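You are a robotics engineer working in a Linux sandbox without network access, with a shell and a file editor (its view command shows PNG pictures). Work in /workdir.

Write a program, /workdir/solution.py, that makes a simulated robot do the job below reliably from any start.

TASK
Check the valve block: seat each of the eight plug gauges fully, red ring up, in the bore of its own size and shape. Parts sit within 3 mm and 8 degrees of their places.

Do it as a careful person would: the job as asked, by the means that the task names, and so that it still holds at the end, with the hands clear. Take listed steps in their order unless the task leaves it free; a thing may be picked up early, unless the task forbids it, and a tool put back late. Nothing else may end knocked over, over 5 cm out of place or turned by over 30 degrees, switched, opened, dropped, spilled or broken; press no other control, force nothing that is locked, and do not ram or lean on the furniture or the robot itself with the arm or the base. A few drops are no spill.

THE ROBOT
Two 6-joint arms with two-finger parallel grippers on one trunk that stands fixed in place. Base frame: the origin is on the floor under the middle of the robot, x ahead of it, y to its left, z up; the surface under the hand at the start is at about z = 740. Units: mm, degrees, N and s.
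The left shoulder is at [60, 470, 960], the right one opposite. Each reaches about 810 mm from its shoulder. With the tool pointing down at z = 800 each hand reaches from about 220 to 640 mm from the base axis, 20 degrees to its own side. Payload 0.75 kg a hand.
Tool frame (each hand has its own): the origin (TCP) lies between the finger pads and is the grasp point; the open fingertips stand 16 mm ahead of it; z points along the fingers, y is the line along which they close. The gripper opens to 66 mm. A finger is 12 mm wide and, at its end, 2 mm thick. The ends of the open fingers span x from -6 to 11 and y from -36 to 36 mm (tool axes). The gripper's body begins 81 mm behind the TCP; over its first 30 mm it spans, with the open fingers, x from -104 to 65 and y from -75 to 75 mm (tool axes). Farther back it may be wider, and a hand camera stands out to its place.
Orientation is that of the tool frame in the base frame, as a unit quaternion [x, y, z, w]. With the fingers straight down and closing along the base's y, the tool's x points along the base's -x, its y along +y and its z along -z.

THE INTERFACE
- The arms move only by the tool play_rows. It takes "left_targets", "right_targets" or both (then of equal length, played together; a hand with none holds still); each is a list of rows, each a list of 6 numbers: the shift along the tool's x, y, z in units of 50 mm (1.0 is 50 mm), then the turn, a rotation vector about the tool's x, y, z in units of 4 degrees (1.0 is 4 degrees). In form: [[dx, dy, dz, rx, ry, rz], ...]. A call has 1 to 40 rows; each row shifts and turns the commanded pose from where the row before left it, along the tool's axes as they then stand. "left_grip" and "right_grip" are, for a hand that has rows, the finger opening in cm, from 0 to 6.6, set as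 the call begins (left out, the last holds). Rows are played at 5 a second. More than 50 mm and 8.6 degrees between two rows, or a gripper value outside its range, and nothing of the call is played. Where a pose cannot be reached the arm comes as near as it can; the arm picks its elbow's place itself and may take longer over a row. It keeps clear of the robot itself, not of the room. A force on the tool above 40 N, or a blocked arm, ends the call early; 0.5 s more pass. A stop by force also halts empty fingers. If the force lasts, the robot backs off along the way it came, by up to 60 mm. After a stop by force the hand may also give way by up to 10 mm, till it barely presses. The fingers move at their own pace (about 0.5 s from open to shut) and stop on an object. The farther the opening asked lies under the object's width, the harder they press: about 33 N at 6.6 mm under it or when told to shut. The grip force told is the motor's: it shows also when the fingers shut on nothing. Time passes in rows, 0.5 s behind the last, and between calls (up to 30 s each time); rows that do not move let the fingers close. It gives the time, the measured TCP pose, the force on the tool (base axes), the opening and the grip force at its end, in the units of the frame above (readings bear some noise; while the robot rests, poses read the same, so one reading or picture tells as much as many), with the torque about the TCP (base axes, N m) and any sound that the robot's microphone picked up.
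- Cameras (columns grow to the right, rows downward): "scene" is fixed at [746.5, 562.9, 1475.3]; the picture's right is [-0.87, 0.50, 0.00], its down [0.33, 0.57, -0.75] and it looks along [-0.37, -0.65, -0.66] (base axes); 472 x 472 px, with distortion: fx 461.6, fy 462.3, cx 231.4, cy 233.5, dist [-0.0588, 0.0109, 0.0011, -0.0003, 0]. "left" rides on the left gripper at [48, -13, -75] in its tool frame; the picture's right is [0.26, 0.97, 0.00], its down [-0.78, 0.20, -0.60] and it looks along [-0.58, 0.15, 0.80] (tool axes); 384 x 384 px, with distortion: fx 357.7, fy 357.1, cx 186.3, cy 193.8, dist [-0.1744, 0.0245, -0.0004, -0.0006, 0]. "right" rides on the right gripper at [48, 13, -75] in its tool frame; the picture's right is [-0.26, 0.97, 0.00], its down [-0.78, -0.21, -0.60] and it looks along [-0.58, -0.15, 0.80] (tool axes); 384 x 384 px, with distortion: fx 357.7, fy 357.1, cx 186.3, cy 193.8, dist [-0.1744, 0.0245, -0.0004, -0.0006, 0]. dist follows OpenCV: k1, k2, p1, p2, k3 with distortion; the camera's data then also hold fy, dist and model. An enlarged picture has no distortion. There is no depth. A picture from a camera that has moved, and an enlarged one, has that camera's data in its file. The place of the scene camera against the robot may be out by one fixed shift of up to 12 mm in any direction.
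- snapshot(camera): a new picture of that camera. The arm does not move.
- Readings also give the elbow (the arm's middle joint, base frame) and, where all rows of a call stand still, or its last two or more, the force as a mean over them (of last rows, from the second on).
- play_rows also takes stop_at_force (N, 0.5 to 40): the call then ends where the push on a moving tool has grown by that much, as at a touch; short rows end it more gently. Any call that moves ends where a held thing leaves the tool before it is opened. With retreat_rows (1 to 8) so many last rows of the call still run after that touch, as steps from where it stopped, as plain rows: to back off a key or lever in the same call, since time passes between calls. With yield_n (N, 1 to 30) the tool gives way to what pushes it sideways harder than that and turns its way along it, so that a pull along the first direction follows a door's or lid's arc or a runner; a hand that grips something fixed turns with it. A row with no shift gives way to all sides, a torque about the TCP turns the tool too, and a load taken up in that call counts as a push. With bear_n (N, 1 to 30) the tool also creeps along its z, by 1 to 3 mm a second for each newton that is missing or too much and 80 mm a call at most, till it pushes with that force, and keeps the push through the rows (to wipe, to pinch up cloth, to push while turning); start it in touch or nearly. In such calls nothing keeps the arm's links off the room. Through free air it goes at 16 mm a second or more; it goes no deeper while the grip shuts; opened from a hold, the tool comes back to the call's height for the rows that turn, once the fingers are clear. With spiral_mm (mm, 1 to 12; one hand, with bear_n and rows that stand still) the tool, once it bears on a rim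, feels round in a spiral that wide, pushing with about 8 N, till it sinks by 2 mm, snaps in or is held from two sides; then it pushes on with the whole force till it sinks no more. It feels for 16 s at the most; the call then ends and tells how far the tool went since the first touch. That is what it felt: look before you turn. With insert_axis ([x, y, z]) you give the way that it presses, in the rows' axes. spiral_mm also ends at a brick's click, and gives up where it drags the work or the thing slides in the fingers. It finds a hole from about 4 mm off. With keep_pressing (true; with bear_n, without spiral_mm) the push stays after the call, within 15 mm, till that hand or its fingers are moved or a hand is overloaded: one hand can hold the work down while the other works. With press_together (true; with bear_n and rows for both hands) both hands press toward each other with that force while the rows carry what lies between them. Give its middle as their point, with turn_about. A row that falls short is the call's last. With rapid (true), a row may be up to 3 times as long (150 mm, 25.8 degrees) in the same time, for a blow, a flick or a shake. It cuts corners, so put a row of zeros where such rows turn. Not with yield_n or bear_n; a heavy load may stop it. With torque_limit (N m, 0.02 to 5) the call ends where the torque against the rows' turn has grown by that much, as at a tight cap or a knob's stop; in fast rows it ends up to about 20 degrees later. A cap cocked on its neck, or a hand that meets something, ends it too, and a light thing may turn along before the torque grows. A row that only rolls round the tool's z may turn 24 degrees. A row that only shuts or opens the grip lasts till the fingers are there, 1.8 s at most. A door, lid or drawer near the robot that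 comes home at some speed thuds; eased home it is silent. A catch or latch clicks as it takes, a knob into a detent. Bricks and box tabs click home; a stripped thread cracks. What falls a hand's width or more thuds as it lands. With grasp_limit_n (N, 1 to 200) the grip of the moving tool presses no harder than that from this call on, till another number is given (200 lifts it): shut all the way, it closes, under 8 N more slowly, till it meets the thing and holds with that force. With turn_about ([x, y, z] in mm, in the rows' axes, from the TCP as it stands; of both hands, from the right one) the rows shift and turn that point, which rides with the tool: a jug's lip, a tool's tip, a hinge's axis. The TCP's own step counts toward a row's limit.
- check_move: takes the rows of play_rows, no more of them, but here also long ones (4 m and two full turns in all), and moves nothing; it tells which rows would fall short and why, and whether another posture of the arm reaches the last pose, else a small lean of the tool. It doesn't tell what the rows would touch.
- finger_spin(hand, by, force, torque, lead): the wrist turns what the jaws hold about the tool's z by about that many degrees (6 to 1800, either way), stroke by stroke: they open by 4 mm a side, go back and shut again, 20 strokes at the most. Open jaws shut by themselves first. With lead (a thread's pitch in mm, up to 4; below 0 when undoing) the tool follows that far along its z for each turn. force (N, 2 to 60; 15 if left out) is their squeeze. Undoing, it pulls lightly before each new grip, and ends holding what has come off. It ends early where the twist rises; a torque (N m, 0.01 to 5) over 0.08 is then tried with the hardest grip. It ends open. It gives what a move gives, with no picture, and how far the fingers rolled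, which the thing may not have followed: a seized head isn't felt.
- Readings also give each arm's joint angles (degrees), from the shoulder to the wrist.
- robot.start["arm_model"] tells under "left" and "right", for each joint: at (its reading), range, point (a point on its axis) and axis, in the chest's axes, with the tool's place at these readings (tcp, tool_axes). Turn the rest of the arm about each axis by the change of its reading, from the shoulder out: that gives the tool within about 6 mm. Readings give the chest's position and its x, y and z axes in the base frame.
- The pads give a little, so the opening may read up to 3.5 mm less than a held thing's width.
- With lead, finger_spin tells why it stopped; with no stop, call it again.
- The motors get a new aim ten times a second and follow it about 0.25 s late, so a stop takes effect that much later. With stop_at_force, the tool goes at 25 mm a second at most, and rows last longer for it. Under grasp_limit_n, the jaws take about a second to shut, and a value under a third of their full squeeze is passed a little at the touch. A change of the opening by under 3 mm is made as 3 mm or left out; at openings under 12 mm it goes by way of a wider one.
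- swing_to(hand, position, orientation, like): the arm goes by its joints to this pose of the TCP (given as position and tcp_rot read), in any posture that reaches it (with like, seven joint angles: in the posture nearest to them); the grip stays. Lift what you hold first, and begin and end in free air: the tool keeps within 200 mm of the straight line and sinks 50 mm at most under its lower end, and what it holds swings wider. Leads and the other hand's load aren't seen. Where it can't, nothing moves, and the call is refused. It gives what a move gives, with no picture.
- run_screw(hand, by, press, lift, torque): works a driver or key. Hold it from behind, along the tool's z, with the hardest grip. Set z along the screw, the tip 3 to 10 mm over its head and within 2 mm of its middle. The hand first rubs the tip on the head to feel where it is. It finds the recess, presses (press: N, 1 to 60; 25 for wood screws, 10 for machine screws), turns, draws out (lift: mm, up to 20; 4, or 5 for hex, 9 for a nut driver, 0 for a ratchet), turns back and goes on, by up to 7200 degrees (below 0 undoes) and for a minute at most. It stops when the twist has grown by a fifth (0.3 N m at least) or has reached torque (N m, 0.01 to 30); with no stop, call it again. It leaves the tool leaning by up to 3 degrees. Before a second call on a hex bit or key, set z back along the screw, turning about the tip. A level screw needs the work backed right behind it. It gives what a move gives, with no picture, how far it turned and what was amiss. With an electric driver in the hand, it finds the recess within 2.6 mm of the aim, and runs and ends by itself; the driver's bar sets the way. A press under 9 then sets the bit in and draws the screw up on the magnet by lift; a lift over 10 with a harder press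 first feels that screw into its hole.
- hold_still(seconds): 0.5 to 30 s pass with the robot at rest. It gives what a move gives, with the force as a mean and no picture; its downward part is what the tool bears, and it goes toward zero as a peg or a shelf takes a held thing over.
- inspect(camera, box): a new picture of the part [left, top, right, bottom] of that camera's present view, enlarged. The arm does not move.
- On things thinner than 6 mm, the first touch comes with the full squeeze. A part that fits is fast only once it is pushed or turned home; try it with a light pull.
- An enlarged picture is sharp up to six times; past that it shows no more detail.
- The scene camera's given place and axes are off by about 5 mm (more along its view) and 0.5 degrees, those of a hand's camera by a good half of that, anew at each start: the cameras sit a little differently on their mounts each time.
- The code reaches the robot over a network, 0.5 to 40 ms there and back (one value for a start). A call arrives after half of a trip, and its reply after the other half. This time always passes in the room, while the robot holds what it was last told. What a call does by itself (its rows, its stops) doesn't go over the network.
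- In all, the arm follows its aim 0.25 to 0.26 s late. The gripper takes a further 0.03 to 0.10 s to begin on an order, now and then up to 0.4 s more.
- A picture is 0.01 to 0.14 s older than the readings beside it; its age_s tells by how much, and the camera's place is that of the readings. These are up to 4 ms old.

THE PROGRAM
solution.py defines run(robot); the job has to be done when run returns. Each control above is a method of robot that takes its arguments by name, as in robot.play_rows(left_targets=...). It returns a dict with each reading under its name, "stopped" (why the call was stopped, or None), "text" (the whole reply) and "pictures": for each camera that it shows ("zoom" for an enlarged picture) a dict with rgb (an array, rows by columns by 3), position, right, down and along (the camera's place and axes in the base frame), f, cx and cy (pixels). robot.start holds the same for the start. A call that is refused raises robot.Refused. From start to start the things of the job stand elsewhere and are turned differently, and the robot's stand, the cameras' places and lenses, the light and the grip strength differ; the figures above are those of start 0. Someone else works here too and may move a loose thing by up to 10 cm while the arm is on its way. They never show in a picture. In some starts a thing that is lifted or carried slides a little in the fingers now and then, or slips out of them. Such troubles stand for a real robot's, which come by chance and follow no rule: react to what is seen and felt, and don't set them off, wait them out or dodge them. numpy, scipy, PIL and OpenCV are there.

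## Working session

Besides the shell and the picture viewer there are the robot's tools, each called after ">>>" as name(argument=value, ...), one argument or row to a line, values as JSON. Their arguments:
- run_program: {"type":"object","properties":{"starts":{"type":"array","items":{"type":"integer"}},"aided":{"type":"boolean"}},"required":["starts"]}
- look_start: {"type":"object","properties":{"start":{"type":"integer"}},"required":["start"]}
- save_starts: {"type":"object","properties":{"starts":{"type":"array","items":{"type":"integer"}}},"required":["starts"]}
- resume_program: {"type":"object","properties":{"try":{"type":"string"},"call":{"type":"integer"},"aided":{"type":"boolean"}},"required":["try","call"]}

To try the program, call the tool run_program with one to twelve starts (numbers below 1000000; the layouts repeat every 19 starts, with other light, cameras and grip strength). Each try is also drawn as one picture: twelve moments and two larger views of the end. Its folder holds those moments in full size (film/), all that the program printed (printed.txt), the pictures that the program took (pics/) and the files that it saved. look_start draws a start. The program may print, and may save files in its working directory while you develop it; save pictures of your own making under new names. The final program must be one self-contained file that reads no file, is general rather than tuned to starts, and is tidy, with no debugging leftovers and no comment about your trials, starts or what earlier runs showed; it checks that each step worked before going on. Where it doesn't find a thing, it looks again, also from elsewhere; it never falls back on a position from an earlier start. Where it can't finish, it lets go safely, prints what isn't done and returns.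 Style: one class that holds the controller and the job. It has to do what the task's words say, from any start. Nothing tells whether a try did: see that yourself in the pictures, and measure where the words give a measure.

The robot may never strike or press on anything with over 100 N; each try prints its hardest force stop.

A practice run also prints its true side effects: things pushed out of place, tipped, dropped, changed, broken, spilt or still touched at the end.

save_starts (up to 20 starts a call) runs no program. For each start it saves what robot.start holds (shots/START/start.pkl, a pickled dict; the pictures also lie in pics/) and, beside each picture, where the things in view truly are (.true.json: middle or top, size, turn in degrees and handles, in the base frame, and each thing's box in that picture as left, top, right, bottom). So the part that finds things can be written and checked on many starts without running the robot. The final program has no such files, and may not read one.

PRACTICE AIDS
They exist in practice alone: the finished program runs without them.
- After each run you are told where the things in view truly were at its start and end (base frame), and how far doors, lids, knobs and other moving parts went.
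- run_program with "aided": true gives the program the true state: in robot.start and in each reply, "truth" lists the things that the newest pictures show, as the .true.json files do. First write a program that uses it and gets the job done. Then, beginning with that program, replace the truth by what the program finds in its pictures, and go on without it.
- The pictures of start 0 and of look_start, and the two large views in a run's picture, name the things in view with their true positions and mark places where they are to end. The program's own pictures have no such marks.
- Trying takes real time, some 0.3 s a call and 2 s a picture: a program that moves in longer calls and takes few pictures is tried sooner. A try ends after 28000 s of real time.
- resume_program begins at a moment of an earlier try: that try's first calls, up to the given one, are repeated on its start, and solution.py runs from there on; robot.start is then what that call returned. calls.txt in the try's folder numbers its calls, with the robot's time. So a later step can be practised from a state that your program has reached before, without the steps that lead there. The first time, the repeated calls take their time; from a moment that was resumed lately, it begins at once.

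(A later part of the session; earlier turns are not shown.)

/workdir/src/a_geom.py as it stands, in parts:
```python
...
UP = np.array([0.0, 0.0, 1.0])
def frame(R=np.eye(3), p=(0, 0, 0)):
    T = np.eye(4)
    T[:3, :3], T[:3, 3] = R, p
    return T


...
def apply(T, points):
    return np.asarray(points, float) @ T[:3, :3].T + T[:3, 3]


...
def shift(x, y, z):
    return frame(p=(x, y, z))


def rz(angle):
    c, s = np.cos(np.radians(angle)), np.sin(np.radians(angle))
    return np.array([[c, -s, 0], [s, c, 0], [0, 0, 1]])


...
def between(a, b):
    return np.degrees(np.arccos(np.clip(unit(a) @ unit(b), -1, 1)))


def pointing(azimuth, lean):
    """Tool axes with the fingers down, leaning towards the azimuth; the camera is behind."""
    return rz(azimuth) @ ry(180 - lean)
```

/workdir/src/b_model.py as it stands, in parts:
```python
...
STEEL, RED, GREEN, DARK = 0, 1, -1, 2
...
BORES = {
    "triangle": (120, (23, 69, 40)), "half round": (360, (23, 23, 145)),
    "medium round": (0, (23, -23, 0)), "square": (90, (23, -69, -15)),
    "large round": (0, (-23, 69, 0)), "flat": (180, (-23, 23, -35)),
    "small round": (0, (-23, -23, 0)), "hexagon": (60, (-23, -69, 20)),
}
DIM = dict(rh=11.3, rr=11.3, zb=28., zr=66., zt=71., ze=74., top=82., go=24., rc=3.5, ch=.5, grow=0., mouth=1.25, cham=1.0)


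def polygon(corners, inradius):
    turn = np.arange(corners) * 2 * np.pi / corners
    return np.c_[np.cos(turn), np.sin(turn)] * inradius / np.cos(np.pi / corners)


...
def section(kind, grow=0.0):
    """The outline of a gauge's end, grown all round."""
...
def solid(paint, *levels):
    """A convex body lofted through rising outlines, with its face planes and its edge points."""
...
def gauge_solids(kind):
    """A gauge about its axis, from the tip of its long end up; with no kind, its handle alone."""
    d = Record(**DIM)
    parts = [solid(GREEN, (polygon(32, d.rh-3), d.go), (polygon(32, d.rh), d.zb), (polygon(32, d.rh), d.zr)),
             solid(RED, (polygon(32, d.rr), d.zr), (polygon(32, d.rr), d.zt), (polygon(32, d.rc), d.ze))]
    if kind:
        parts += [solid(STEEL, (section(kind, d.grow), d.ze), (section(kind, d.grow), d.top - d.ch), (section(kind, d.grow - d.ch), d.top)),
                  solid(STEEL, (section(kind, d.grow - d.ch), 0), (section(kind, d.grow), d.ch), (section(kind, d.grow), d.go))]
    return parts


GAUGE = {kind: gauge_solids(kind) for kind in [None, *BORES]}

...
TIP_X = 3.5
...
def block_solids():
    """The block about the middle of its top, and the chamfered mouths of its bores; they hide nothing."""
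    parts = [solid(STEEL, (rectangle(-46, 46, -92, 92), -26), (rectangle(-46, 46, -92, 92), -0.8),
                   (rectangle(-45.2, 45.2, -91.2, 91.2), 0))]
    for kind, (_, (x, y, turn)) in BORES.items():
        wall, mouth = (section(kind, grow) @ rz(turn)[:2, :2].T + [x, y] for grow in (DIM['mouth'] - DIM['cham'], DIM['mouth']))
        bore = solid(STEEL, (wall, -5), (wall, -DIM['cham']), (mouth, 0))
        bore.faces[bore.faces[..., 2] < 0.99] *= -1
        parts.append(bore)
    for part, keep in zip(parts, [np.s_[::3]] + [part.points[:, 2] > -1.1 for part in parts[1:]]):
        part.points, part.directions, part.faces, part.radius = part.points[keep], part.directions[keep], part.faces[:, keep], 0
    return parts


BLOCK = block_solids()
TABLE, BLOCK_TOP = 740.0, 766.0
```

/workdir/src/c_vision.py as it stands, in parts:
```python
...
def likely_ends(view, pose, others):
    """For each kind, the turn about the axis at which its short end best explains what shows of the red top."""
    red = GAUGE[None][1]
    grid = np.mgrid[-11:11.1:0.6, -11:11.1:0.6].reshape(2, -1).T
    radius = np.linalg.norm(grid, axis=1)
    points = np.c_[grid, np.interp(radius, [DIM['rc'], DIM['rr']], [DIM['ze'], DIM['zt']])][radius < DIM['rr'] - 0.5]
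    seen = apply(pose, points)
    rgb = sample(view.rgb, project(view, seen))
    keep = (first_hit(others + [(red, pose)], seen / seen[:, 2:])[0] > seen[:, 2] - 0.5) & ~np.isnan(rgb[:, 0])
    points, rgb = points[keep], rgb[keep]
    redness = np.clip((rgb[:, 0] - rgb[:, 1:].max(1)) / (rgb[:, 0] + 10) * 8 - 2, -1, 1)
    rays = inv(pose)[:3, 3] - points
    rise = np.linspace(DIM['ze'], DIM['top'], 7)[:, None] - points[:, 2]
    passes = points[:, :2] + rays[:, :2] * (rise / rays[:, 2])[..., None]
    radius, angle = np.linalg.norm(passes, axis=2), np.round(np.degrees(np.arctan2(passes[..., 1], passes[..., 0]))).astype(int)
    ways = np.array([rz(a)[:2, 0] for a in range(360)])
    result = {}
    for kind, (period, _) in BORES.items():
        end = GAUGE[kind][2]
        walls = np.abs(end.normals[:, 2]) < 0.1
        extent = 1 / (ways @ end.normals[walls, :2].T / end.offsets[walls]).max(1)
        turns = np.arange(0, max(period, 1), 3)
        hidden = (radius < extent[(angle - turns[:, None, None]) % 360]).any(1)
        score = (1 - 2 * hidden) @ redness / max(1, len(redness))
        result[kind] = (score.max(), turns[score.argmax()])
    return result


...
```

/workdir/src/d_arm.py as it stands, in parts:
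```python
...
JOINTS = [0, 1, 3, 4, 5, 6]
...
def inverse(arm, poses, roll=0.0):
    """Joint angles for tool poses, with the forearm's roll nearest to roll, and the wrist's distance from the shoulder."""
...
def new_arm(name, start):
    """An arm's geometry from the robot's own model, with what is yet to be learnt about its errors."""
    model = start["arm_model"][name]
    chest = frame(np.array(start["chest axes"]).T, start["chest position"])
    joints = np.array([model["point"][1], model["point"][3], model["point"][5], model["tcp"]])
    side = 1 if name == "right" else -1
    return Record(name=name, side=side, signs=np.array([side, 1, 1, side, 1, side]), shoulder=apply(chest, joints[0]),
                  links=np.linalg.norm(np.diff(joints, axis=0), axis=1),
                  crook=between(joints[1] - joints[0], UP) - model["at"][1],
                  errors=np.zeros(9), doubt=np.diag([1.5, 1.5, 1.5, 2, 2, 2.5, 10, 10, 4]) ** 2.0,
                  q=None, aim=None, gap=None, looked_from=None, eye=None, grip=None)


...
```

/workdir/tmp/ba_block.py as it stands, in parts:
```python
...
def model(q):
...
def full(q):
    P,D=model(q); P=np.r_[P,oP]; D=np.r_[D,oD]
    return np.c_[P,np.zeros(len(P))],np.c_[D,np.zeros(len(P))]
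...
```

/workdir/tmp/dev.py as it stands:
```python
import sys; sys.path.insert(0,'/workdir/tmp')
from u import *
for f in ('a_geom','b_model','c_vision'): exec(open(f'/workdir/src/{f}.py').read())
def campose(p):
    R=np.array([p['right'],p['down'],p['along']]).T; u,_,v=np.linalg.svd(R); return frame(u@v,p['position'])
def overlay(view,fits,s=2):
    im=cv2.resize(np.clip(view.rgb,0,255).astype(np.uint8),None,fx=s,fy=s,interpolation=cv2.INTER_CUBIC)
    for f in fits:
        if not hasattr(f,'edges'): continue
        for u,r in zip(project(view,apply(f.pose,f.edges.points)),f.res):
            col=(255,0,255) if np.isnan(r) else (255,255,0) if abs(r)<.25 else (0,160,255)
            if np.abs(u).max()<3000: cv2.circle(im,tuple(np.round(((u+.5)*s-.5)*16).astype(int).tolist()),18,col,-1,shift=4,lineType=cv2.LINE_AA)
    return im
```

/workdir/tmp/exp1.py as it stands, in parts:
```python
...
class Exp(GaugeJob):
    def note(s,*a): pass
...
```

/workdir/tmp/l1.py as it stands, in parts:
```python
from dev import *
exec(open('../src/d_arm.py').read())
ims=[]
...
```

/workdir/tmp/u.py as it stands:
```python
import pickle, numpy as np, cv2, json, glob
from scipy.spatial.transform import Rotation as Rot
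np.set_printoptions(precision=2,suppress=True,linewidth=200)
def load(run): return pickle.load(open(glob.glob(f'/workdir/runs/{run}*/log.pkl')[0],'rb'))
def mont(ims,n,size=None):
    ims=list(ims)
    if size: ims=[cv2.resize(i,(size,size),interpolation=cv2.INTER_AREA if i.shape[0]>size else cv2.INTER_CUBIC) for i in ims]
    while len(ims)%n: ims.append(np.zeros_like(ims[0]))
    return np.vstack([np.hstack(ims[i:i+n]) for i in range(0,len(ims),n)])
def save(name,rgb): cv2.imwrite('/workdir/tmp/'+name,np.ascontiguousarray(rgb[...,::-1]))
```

View /workdir/tmp/z.png

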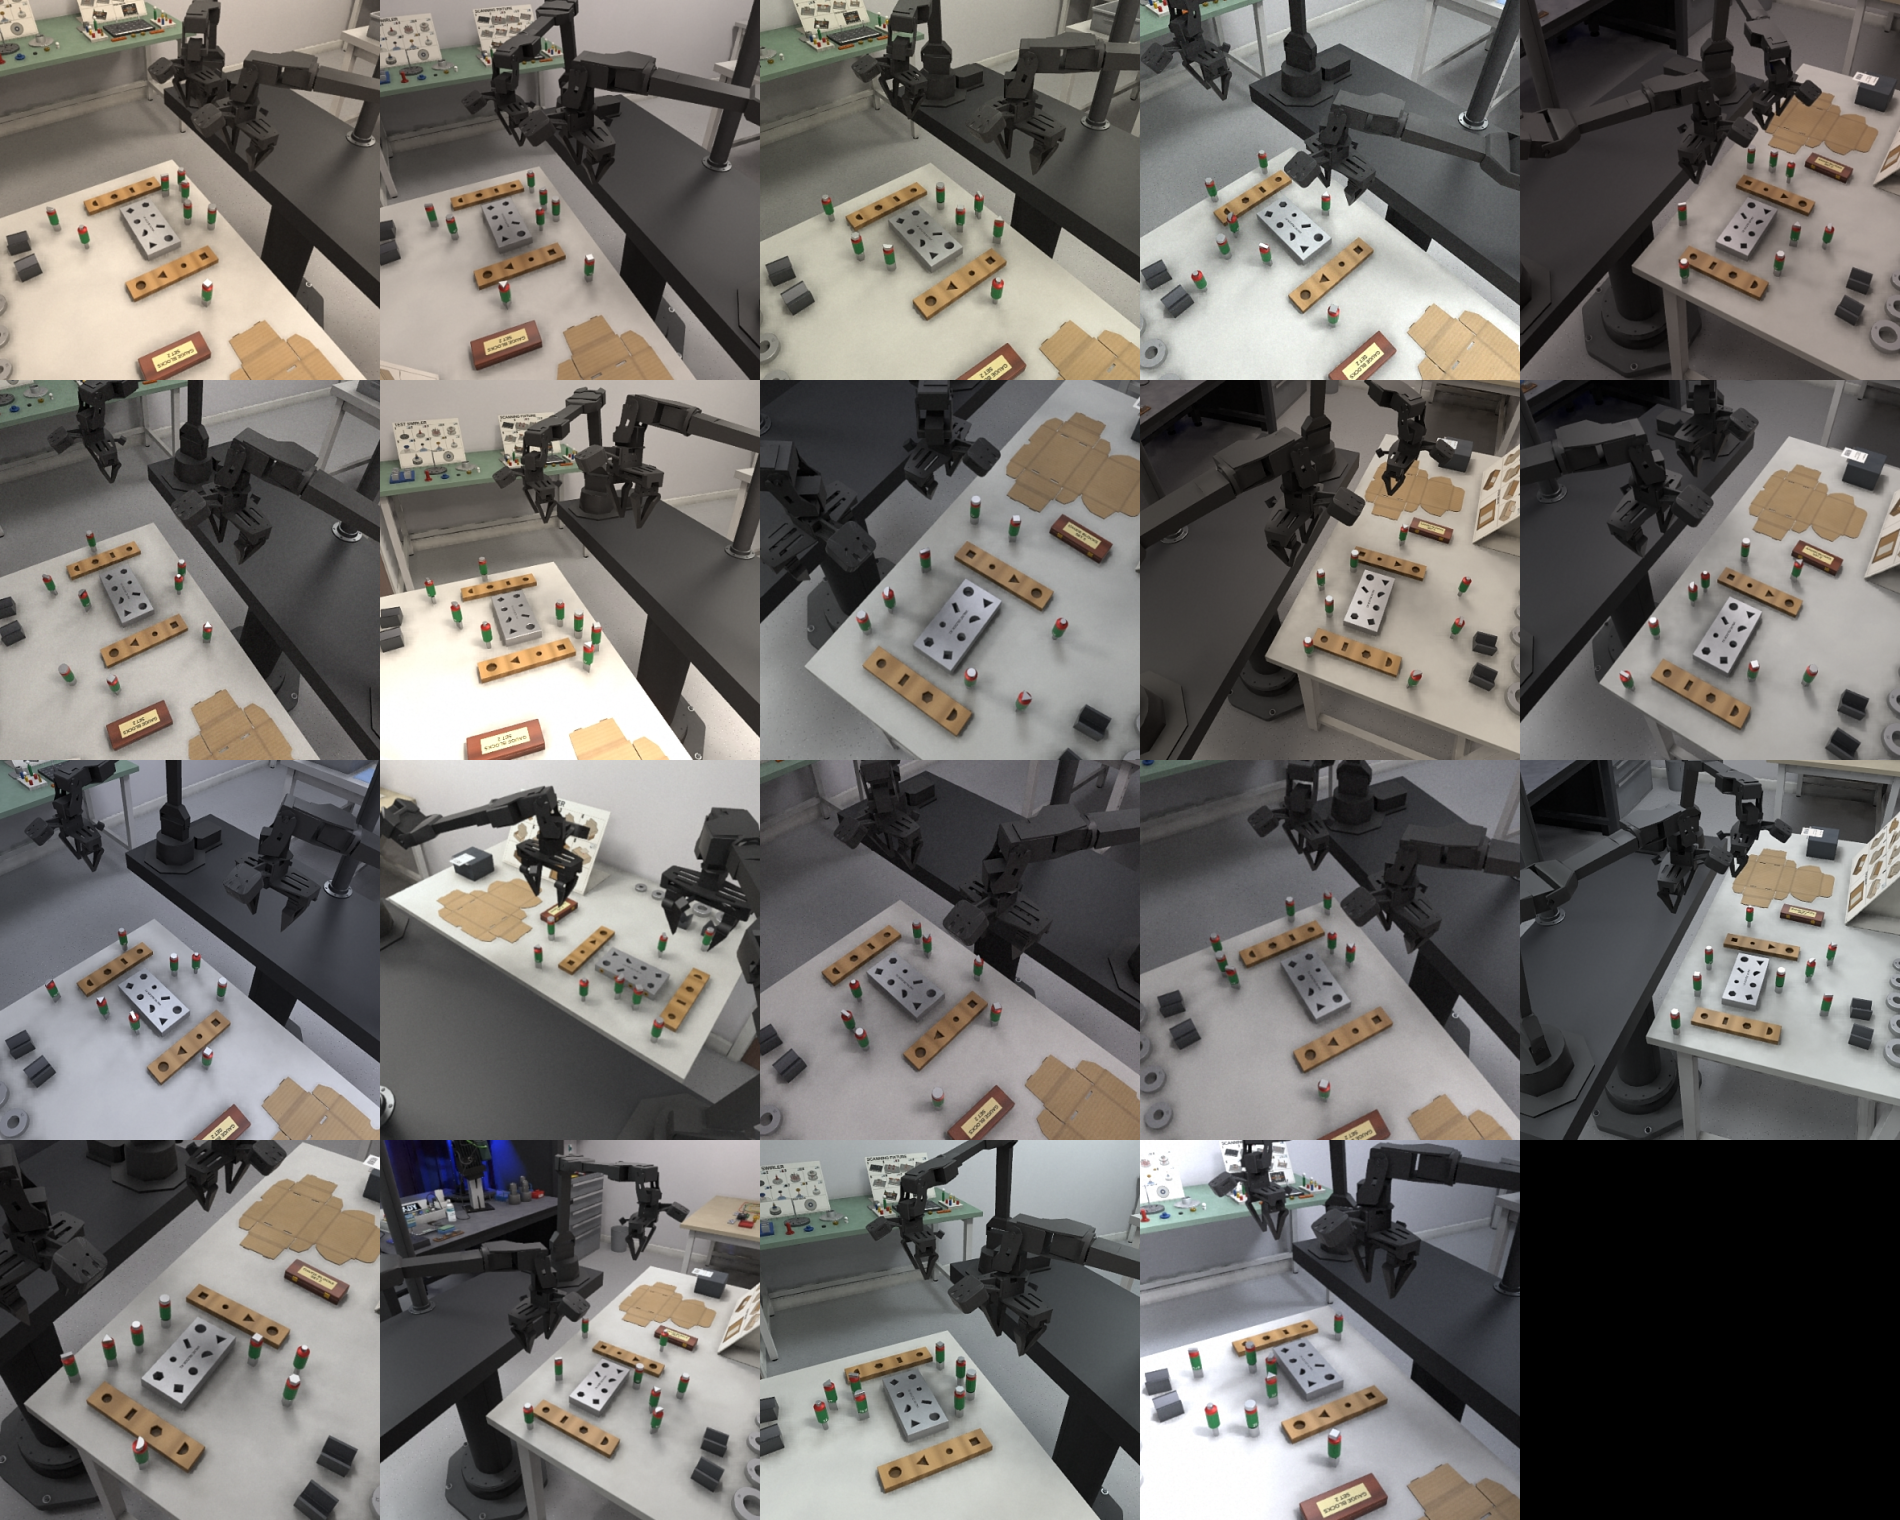

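```bash
cd /workdir && python3 - <<'E'
import re
p='src/b_model.py'; s=open(p).read()
s=s.replace('''DIM = dict(rh=11.3, rr=11.3, zb=28., zr=66., zt=71., ze=74., top=82., go=24., rc=3.5, ch=.5, grow=0., mouth=1.25, cham=1.0)
''','''RADIUS, LENGTH, BORE_DEPTH = 11.35, 82.0, 18.0
TABLE, BLOCK_TOP = 740.0, 766.0
''')
a=s.index('    d = Record(**DIM)'); b=s.index('    return parts\n\n\nGAUGE')
s=s[:a]+'''    neck, handle = polygon(32, 3.8), polygon(32, RADIUS)
    parts = [solid(GREEN, (neck, 26), (handle, 30), (handle, 66)), solid(RED, (handle, 66), (handle, 71), (neck, 74))]
    if kind:
        end = section(kind)
        parts += [solid(STEEL, (end, 74), (end, LENGTH - 0.5), (section(kind, -0.5), LENGTH)),
                  solid(STEEL, (section(kind, -0.8), 0), (end, 0.8), (end, 26))]
'''+s[b:]
s=s.replace("for grow in (DIM['mouth'] - DIM['cham'], DIM['mouth']))","for grow in (0.25, 1.25))").replace("(wall, -DIM['cham'])","(wall, -1)")
s=s.replace('''BLOCK = block_solids()
TABLE, BLOCK_TOP = 740.0, 766.0
''','''def bore_pose(kind):
    """The mouth of a bore in the block's frame."""
    x, y, turn = BORES[kind][1]
    return frame(rz(turn), [x, y, 0])


BLOCK = block_solids()
''')
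open(p,'w').write(s)
p='src/c_vision.py'; s=open(p).read()
s=s.replace("np.interp(radius, [DIM['rc'], DIM['rr']], [DIM['ze'], DIM['zt']])][radius < DIM['rr'] - 0.5]","np.interp(radius, [3.8, RADIUS], [74, 71])][radius < RADIUS - 0.5]")
s=s.replace("np.linspace(DIM['ze'], DIM['top'], 7)","np.linspace(74, LENGTH, 7)")
open(p,'w').write(s)
p='src/d_arm.py'; s=open(p).read()
s=s.replace('''                  crook=between(joints[1] - joints[0], UP) - model["at"][1],
''','''                  crook=between(joints[1] - joints[0], UP) - model["at"][1], limits=np.array(model["range"])[JOINTS].T,
''').replace("eye=None, grip=None)","eye=None, held=None, grip=None, located=False)")
open(p,'w').write(s)
E
cat > src/d_plan.py <<'E'
# ---------------------------------------------------------------- grasps

LEANS = np.array([-60, -50, 0, 5, 10, 15, 20, 25, 30, 37, 45, 52, 58, 65, 72])
TURNS = np.array([frame(rz(turn)) for turn in range(0, 360, 5)])
OPEN_GAP, RELEASE_GAP = 44.0, 31.0
CLEAR = TABLE + LENGTH + 20


def spun(hands):
    """Tool poses in a gauge's frame, each turned round its axis in steps of five degrees."""
    return TURNS @ np.array(hands)[:, None]


def grasps(height):
    """All tool poses in a gauge's frame that pinch its handle at this height."""
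    return spun([frame(pointing(0, lean), height * UP) @ shift(-TIP_X, 0, -9) for lean in LEANS])


HIGH_GRASPS, MIDDLE_GRASPS = grasps(61), grasps(50)


def hand_points(gap):
    """Points on the outside of the fingers, and on the gripper's body, camera and wrist, in the tool's frame."""
    fingers = [[TIP_X + x * (5 + (0.2 if x > 0 else 0.33) * back), y * (gap / 2 + 1.9 + min(0.45 * back, 15 + 0.15 * back)), 16 - back]
               for back in (0, 8, 16, 24, 32, 45, 60, 78) for x in (-1, 0, 1) for y in (-1, 1)]
    body = [[x, y, -81] for x in np.linspace(-104, 65, 7) for y in np.linspace(-75, 75, 6)]
    lens = [[x, y, z] for x, z in ((39, -64), (71, -64), (71, -96)) for y in (-29, 0, 29)]
    wrist = [[*corner, z] for corner in polygon(8, 42) for z in (-130, -165, -200, -235)]
    return np.array(fingers), np.array(body + lens + wrist)


def excess(value, limit, scale):
    return (np.maximum(value - limit, 0) / scale) ** 2


def strain(arm, tools):
    """How awkward tool poses are for the arm, infinite beyond its reach, and the joint angles."""
    q, stretch = inverse(arm, shift(*-arm.errors[6:]) @ tools)
    slack = np.minimum(q - arm.limits[0], arm.limits[1] - q).min(-1)
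    cost = excess(stretch, 540, 25) + excess(-slack, -25, 12) + (q[..., 3] / 45) ** 2
    return np.where((stretch < 590) & (slack > 8), cost, np.inf), q


def room(points, posts):
    """The least distance from each set of points to upright posts (x, y, top, radius)."""
    least = np.full(len(points), np.inf)
    for x, y, top, radius in posts:
        beside = np.hypot(points[..., 0] - x, points[..., 1] - y) - radius
        least = np.minimum(least, np.maximum(beside, points[..., 2] - top + RADIUS - radius).min(-1))
    return least


def effort(arm, tools, gap, posts, watched=None):
    """The cost of lowering the tool to these poses among the posts, with a clear sight of the watched point."""
    flat = tools.reshape(-1, 4, 4)
    (low, high), q = strain(arm, np.stack([flat, shift(0, 0, 105) @ flat]))
    cost = np.maximum(low, high) + excess(np.abs(q[0, :, 3] - q[1, :, 3]), 15, 10)
    able = np.isfinite(cost)
    fingers, body, lens = (points @ flat[able, :3, :3].transpose(0, 2, 1) + flat[able, None, :3, 3]
                           for points in (*hand_points(gap), arm.eye[None, :3, 3]))
    space = np.minimum(room(fingers, posts), room(body, posts) - 4)
    floor, tips = body[..., 2].min(1) - TABLE, fingers[:, :6, 2]
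    cost[able] += excess(-space, -10, 4) + excess(-floor, -40, 10) + excess(np.ptp(tips.reshape(-1, 3, 2).mean(1), axis=1), 2, 2)
    cost[able] += np.where((space > 0) & (floor > 10), 0, np.inf)
    if watched is not None:
        sight = watched + (lens + 25 * UP - watched) * np.linspace(0.15, 0.6, 6)[:, None]
        cost[able] += np.clip(1 - room(sight, posts) / 10, 0, 1.5) * 1.5
    return cost.reshape(tools.shape[:-2])


def best_turn(cost, period, extra=np.zeros(72)):
    """For each grasp, the least cost among the turns of the gauge that a period allows, and that turn's pose."""
    steps = np.arange(0, 72, period // 5 or 1)
    costs = np.array([np.roll(cost, -step, -1) + extra[step] for step in steps])
    return costs.min(0), TURNS[steps[costs.argmin(0)]]


def leaning(hands):
    """The angle between the fingers and the gauge's axis, below zero where the camera is on the upper side."""
    return np.degrees(np.arctan2(-hands[..., 2, 0], -hands[..., 2, 2]))


def upright(pose):
    return pose[2, 2] > np.cos(np.radians(8))


E
cat > src/g_plan.py <<'E'
    # ------------------------------------------------------------ planning

    def seat_pose(self, kind):
        return self.block.pose @ bore_pose(kind) @ shift(0, 0, -BORE_DEPTH)

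    def posts(self, without):
        """The block and the other gauges as posts to keep clear of; a loose gauge gets a wider berth."""
        posts = [(*apply(self.block.pose, [0, y, 16])[:3], 56) for y in (-52, 0, 52)]
        posts = [(x, y, BLOCK_TOP - 56 + RADIUS, radius) for x, y, _, radius in posts]
        for gauge in self.gauges:
            if gauge is not without and gauge.pose is not None:
                for height in (70,) if upright(gauge.pose) else (12, 41, 70):
                    posts.append((*(apply(gauge.pose, height * UP) + 12 * UP), RADIUS + (0 if gauge.seated else 5)))
        return posts

    def pick_costs(self, arm, gauge, pose, hands):
        steep = excess(np.abs(leaning(hands)), 20, 20) + np.where((leaning(hands) < -5) & upright(pose), np.inf, 0)
        return effort(arm, pose @ hands, OPEN_GAP, self.posts(gauge)) + steep

    def seat_costs(self, arm, gauge, hands, posts):
        """For each grasp, the cost of seating the gauge with it, and the gauge's turn in its bore."""
        seat, lean = self.seat_pose(gauge.kind), leaning(hands)
        cost = effort(arm, seat @ hands, RELEASE_GAP, posts, apply(seat, BORE_DEPTH * UP))
        cost += excess(lean, 20, 6) + excess(-lean, 3, 6) + np.where(np.abs(lean) > 40, np.inf, 0)
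        return best_turn(cost, BORES[gauge.kind][0])

    def stand_costs(self, arm, gauge, hands):
        """For each grasp, the cost of standing the gauge on a bare spot and seating it from there, and its pose there."""
        posts = self.posts(gauge)
        best, poses = np.full(hands.shape[:2], np.inf), np.zeros(hands.shape)
        seating = [self.seat_costs(other, gauge, HIGH_GRASPS, posts)[0] if gauge.kind else 0 for other in self.arms]
        for spot in self.spots:
            if room(spot[None, None], posts[3:])[0] < 30:
                continue
            picks = [self.pick_costs(other, gauge, shift(*spot), HIGH_GRASPS) for other in self.arms]
            again = [min((np.roll(pick, -step, 1) + seat).min() for pick, seat in zip(picks, seating)) for step in range(72)]
            cost, turns = best_turn(effort(arm, shift(*spot) @ hands, OPEN_GAP, posts), 0, np.minimum(again, 40))
            better = cost < best
            best[better], poses[better] = cost[better], shift(*spot) @ turns[better]
        return best + DETOUR, poses

    def choose(self):
        """The next gauge, with the arm and the grasp for it: first those whose bores will be hard to get at later."""
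        crowded = [(*apply(self.seat_pose(kind), LENGTH * UP), RADIUS) for kind in BORES]
        loose = [gauge for gauge in self.gauges if not gauge.seated]
        direct, indirect = [], []
        for gauge in (gauge for gauge in loose if gauge.kind):
            last = [post for post, kind in zip(crowded, BORES) if kind != gauge.kind]
            picks = np.array([self.pick_costs(arm, gauge, gauge.pose, HIGH_GRASPS) for arm in self.arms]) + gauge.shunned
            now, later = (picks + [self.seat_costs(arm, gauge, HIGH_GRASPS, posts)[0] for arm in self.arms]
                          for posts in (self.posts(gauge), last))
            blocked = picks.flat[now.argmin()] - min(picks.min(), 1e3)
            direct.append((now.min(), now.min() - min(later.min(), 2 * DETOUR) + 0.3 * blocked, gauge, now, HIGH_GRASPS))
        choices = [choice for choice in direct if choice[0] < DETOUR + 2]
        if not choices:
            for gauge in loose:
                hands = HIGH_GRASPS if upright(gauge.pose) else MIDDLE_GRASPS
                cost = gauge.shunned + [self.pick_costs(arm, gauge, gauge.pose, hands) + self.stand_costs(arm, gauge, hands)[0]
                                        for arm in self.arms]
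                indirect.append((cost.min(), cost.min(), gauge, cost, hands))
            choices = [(cost, cost, *rest) for cost, _, *rest in direct + indirect if np.isfinite(cost)]
        if not choices:
            return None
        _, _, gauge, costs, hands = min(choices, key=lambda choice: choice[1])
        side, lean, turn = np.unravel_index(costs.argmin(), costs.shape)
        self.note('choose', gauge.kind, self.arms[side].name, LEANS[lean], 'cost %.1f' % costs.min())
        return self.arms[side], gauge, hands[lean, turn], (side, lean, turn)

E
cat > tmp/p1.py <<'E'
from dev import *
import time
for f in('d_arm','d_plan'): exec(open(f'../src/{f}.py').read())
DETOUR=8
exec('class P:\n'+open('../src/g_plan.py').read())
off={'square':45,'triangle':-30,'hexagon':30,'half round':90}
for s in map(int,sys.argv[1:]):
    st=pickle.load(open(f'../shots/{s}/start.pkl','rb'))
    t=json.load(open(f'../shots/{s}/pics/000_scene.true.json')); t=t if isinstance(t,list) else t['things']
    j=P(); j.arms=[new_arm(h,st) for h in('left','right')]; j.gauges=[]; j.note=lambda *a:None
    for a in j.arms: a.eye=shift(48,13*a.side,-75)
    for x in t:
        if x['name']=='valve block': j.block=Record(pose=shift(*x['centre'][:2],766))
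        if 'plug' in x['name']:
            k=x['name'][:-11]; j.gauges.append(Record(kind=k,seated=False,shunned=np.zeros((2,len(LEANS),72)),pose=frame(rz(x['yaw']+off.get(k,0)),[*x['centre'][:2],740])))
    j.spots=[np.array([*(j.block.pose[:2,3]+d),740]) for d in[(x,y) for x in(-140,-90,90) for y in(-80,0,80)]]
    out=[];t0=time.time()
    for n in range(14):
        c=j.choose()
        if c is None: break
        arm,g,hand,ix=c; pc=j.pick_costs(arm,g,g.pose,hand[None,None])[0,0]; H=spun([hand]); g.pose=None
        sc,turn=j.seat_costs(arm,g,H,j.posts(g)); 
        tag='%s%s%d:%.0f'%(g.kind[:3],arm.name[0].upper(),LEANS[ix[1]],pc)
        if sc[0,0]>DETOUR:
            tc,pose=j.stand_costs(arm,g,H)
            if tc[0,0]<sc[0,0]: g.pose=pose[0,0]; out.append(tag+'>T%.0f'%tc[0,0]); continue
        g.pose=j.seat_pose(g.kind)@turn[0,0]; g.seated=True; out.append(tag+'+%.0f'%sc[0,0])
    print(s,sum(g.seated for g in j.gauges),' '.join(out),'%.0fs'%(time.time()-t0),flush=True)
E
cd tmp; export OMP_NUM_THREADS=1 OPENBLAS_NUM_THREADS=1; (python3 p1.py 0 1 2 3 4 5 6 7 8 9 > p1a.txt 2>&1 & python3 p1.py 10 11 12 13 14 15 16 17 18 > p1b.txt 2>&1; wait); cat p1a.txt p1b.txt
```

```text
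0 8 triR30:1+5 medR20:0+0 flaR20:0+0 hexR10:0+0 larL25:0+1 squL10:0>T9 squR20:0+1 smaR45:5>T8 smaR20:0+0 halR52:4>T15 halR20:0+7 6s
1 8 triL30:1+5 halR15:0+0 flaR25:1+1 medR20:0+0 smaR10:0+0 larR20:0+0 hexR25:1+1 squR30:4+4 2s
2 8 medR20:0+0 triL20:0+0 squR20:0+0 smaL25:0+1 flaL20:0+0 larL25:0+1 hexR37:3>T8 hexR10:0+0 halL37:3>T14 halL20:0+5 4s
3 8 triR15:0+0 halR0:0+0 medR0:0+0 larR20:0+0 flaR20:0+0 hexR0:0+0 squL10:0>T8 squR0:0+0 smaR45:2>T8 smaR20:0+0 5s
4 8 squL20:0+1 medR20:0+1 halL30:2+3 flaL5:0+0 triL25:0+1 larL10:0+0 smaL20:0+0 hexR25:1+1 2s
5 7 halR20:2+1 flaR20:0+0 medR0:0+0 smaR15:0+0 triR20:1+0 hexR0:0+0 squL30:1>T8 squR0:0+0 4s
6 8 medR20:0+0 triL25:1+4 hexR10:0+0 larL25:0+1 squR25:4+2 flaR45:2>T8 flaR20:0+0 smaL45:5>T8 smaR20:0+0 halR37:9>T15 halR20:0+7 5s
7 7 halR20:0+0 medR20:0+0 flaR15:0+0 hexR0:0+0 larL30:0+5 squL20:0>T8 squR10:0+0 triR45:2>T15 triR20:0+7 5s
8 8 halR25:0+3 medR20:0+0 squR15:0+0 triL0:0+0 larL0:0+0 hexR10:0+0 smaL25:3+1 flaL52:5>T8 flaL5:0+0 3s
9 8 triL30:0+5 halR15:0+0 flaR5:0+0 medR15:0+0 smaR10:0+0 squR15:0+0 larL25:0+2 hexR45:2>T8 hexR10:0+0 3s
10 8 triR20:0+0 flaR25:0+1 smaR0:0+0 medR5:0+0 hexR0:0+0 larR20:0+0 squL15:0>T8 squR0:0+0 halR25:0>T10 halR10:0+1 5s
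11 8 triR20:0+0 flaR20:0+0 medR0:0+0 smaR15:0+0 squR0:0+0 halR5:0+0 larL30:0+6 hexR25:2+1 2s
12 8 squL25:0+4 medL30:4+3 halL20:0+1 triL10:0+0 larL15:0+0 hexR20:0+0 smaR30:3+3 flaL45:4>T8 flaL10:0+0 3s
13 8 halR25:0+2 medR25:0+1 larR30:1+4 flaR30:3+3 smaR20:0+0 hexR10:0+0 triL20:0+1 squL10:0>T9 squR20:0+1 3s
14 8 halL30:2+3 medR15:0+0 squR5:0+0 smaL20:0+0 hexR10:0+0 larR25:2+1 triL25:2+1 flaR45:2>T9 flaL20:0+0 3s
15 8 squL20:0+1 medL20:0+0 flaL20:0+0 triL10:0+0 larL20:0+0 smaL25:1+1 halR15:0>T9 halL5:0+1 hexL37:2>T8 hexL20:0+0 4s
16 8 squL25:0+1 medL30:3+3 triL25:5+1 flaL0:0+0 larL20:0+0 smaL20:0+0 hexL25:4+1 halL52:4>T9 halL5:0+1 3s
17 8 triR30:4+3 medR15:0+0 flaR25:0+1 squR10:0+0 hexR15:0+0 larR20:0+0 halR30:3>T12 halR15:0+4 smaR52:4>T8 smaR20:0+0 4s
18 8 halR20:0+0 flaR25:2+1 triL25:3+1 medR5:0+0 hexR15:0+0 larL30:2+3 squL15:0>T8 squR0:0+0 smaL52:6>T8 smaR20:0+0 5s
```

```bash
cd /workdir && python3 - <<'E'
p='src/d_plan.py'; s=open(p).read()
s=s.replace('''    slack = np.minimum(q - arm.limits[0], arm.limits[1] - q).min(-1)
    cost = excess(stretch, 540, 25) + excess(-slack, -25, 12) + (q[..., 3] / 45) ** 2
    return np.where((stretch < 590) & (slack > 8), cost, np.inf), q
''','''    slack = (np.minimum(q - arm.limits[0], arm.limits[1] - q) / [8, 2.5, 8, 8, 8, 8]).min(-1)
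    cost = excess(stretch, 540, 25) + excess(-slack, -3, 1.2) + (q[..., 3] / 45) ** 2
    return np.where((stretch < 592) & (slack > 0), cost, np.inf), q
''').replace("CLEAR = TABLE + LENGTH + 20\n","CLEAR = TABLE + LENGTH + 22\nDETOUR = 8.0\n")
open(p,'w').write(s)
p='src/g_plan.py'; s=open(p).read()
a=s.index('    def choose(self)')
s=s[:a]+'''    def choose(self):
        """The next gauge, with the arm and the grasp for it; a bore that will be hard to get at later comes first."""
        choices = []
        for gauge in (gauge for gauge in self.gauges if not gauge.seated):
            hands = HIGH_GRASPS if upright(gauge.pose) else MIDDLE_GRASPS
            picks = np.array([self.pick_costs(arm, gauge, gauge.pose, hands) for arm in self.arms]) + gauge.shunned
            cost, urgency = picks + np.inf, 0
            if gauge.kind:
                crowded = [(*apply(self.seat_pose(kind), LENGTH * UP), RADIUS) for kind in BORES if kind != gauge.kind]
                now, later = (np.array([self.seat_costs(arm, gauge, hands, posts)[0] for arm in self.arms])
                              for posts in (self.posts(gauge), crowded))
                cost = picks + now
                urgency = min((picks + later).min(), later.min() + DETOUR) - min(cost.min(), now.min() + DETOUR)
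            if cost.min() > DETOUR + 2:
                cost = np.minimum(cost, picks + [self.stand_costs(arm, gauge, hands)[0] for arm in self.arms])
            if np.isfinite(cost.min()):
                side, lean, turn = index = np.unravel_index(cost.argmin(), cost.shape)
                alone = effort(self.arms[side], gauge.pose @ hands[lean, turn][None], OPEN_GAP, [])[0]
                hemmed = effort(self.arms[side], gauge.pose @ hands[lean, turn][None], OPEN_GAP, self.posts(gauge))[0] - alone
                choices.append((0.05 * cost.min() + hemmed - urgency, self.arms[side], gauge, hands[lean, turn], index))
        return min(choices, key=lambda choice: choice[0])[1:] if choices else None

'''
open(p,'w').write(s)
E
cd tmp; export OMP_NUM_THREADS=1 OPENBLAS_NUM_THREADS=1; (python3 p1.py 0 1 2 3 4 5 6 7 8 9 > p1a.txt 2>&1 & python3 p1.py 10 11 12 13 14 15 16 17 18 > p1b.txt 2>&1; wait); cat p1a.txt p1b.txt
```

```text
0 8 halR52:3>T12 halR25:0+2 medR20:0+0 triR30:1+7 flaR20:0+0 squL30:0>T9 squR20:0+0 hexR10:0+0 larL25:0+1 smaR52:4>T8 smaR20:0+0 8s
1 8 triL25:0+5 halR15:0+0 flaR25:1+1 medR20:0+0 smaR10:0+0 larR20:0+0 squR30:4+3 hexR25:1+1 2s
2 8 halR45:2>T11 halL25:0+1 medR20:0+0 squR20:0+0 triL20:0+0 flaL20:0+0 larL25:0+1 smaL25:0+1 hexR30:5+3 3s
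3 8 triR15:0+0 halR0:0+0 medR0:0+0 larR20:0+0 flaR20:0+0 hexR0:0+0 squL10:0>T8 squR0:0+0 smaR45:2>T8 smaR20:0+0 13s
4 8 squL20:0+1 medR20:0+1 halL25:4+1 flaL5:0+0 triL25:0+1 larL10:0+0 smaL20:0+0 hexR25:1+1 2s
5 8 halR20:2+1 flaR20:0+0 triR20:1+0 medR0:0+0 smaR15:0+0 hexR0:0+0 squL30:1>T8 squR0:0+0 larL58:8>T8 larR0:0+0 12s
6 8 halR45:2>T10 halR25:0+2 medR20:0+0 triL25:1+4 squR25:4+1 hexR10:0+0 larL25:0+1 flaR45:2>T8 flaR20:0+0 smaL45:4>T8 smaR20:0+0 11s
7 8 triR45:4>T11 triR25:0+1 halR20:0+0 medR20:0+0 flaR15:0+0 hexR0:0+0 larL30:0+5 squL20:0>T8 squR10:0+0 smaR58:12>T8 smaR20:0+0 11s
8 8 halR25:0+3 medR20:0+0 squR15:0+0 smaL25:3+1 triL0:0+0 larL0:0+0 hexR10:0+0 flaL52:4>T8 flaL5:0+0 7s
9 8 triL30:0+5 halR15:0+0 flaR5:0+0 medR15:0+0 smaR10:0+0 squR15:0+0 larL25:0+2 hexR45:2>T8 hexR10:0+0 6s
10 8 triR20:0+0 flaR25:0+1 halR25:0>T9 halR10:0+1 smaR0:0+0 hexR0:0+0 larR20:0+0 medR5:0+0 squL15:0>T8 squR0:0+0 9s
11 8 triR20:0+0 flaR20:0+0 medR0:0+0 smaR15:0+0 squR0:0+0 halR5:0+0 hexR25:2+1 larL30:0+6 2s
12 8 squL25:0+4 medL30:3+3 halL20:0+1 triL10:0+0 larL15:0+0 hexR20:0+0 smaR30:3+3 flaL45:3>T8 flaL10:0+0 5s
13 8 halR25:0+2 medR25:0+1 triL20:0+0 larR30:1+3 flaR30:3+3 smaR20:0+0 squL15:0>T8 squR15:0+0 hexR10:0+0 8s
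14 8 halL25:4+1 medR15:0+0 squR5:0+0 smaL20:0+0 hexR10:0+0 triL25:2+1 flaR45:2>T8 flaL15:0+0 larR25:2+1 7s
15 8 squL20:0+1 medL20:0+0 flaL20:0+0 hexL30:5+3 triL10:0+0 larL20:0+0 smaL25:1+1 halR15:0>T9 halL5:0+1 6s
16 8 squL25:0+1 medL30:3+3 flaL0:0+0 triL25:4+1 hexL25:3+1 larL20:0+0 smaL20:0+0 halL52:3>T9 halL5:0+1 7s
17 8 triR30:3+3 medR15:0+0 halR30:3>T10 halR20:0+0 flaR25:0+1 squR10:0+0 hexR15:0+0 larR20:0+0 smaR52:3>T8 smaR20:0+0 6s
18 8 halR20:0+0 flaR25:2+1 triL25:3+1 medR5:0+0 hexR15:0+0 larL30:2+3 squL15:0>T8 squR0:0+0 smaL52:4>T8 smaR20:0+0 13s
```

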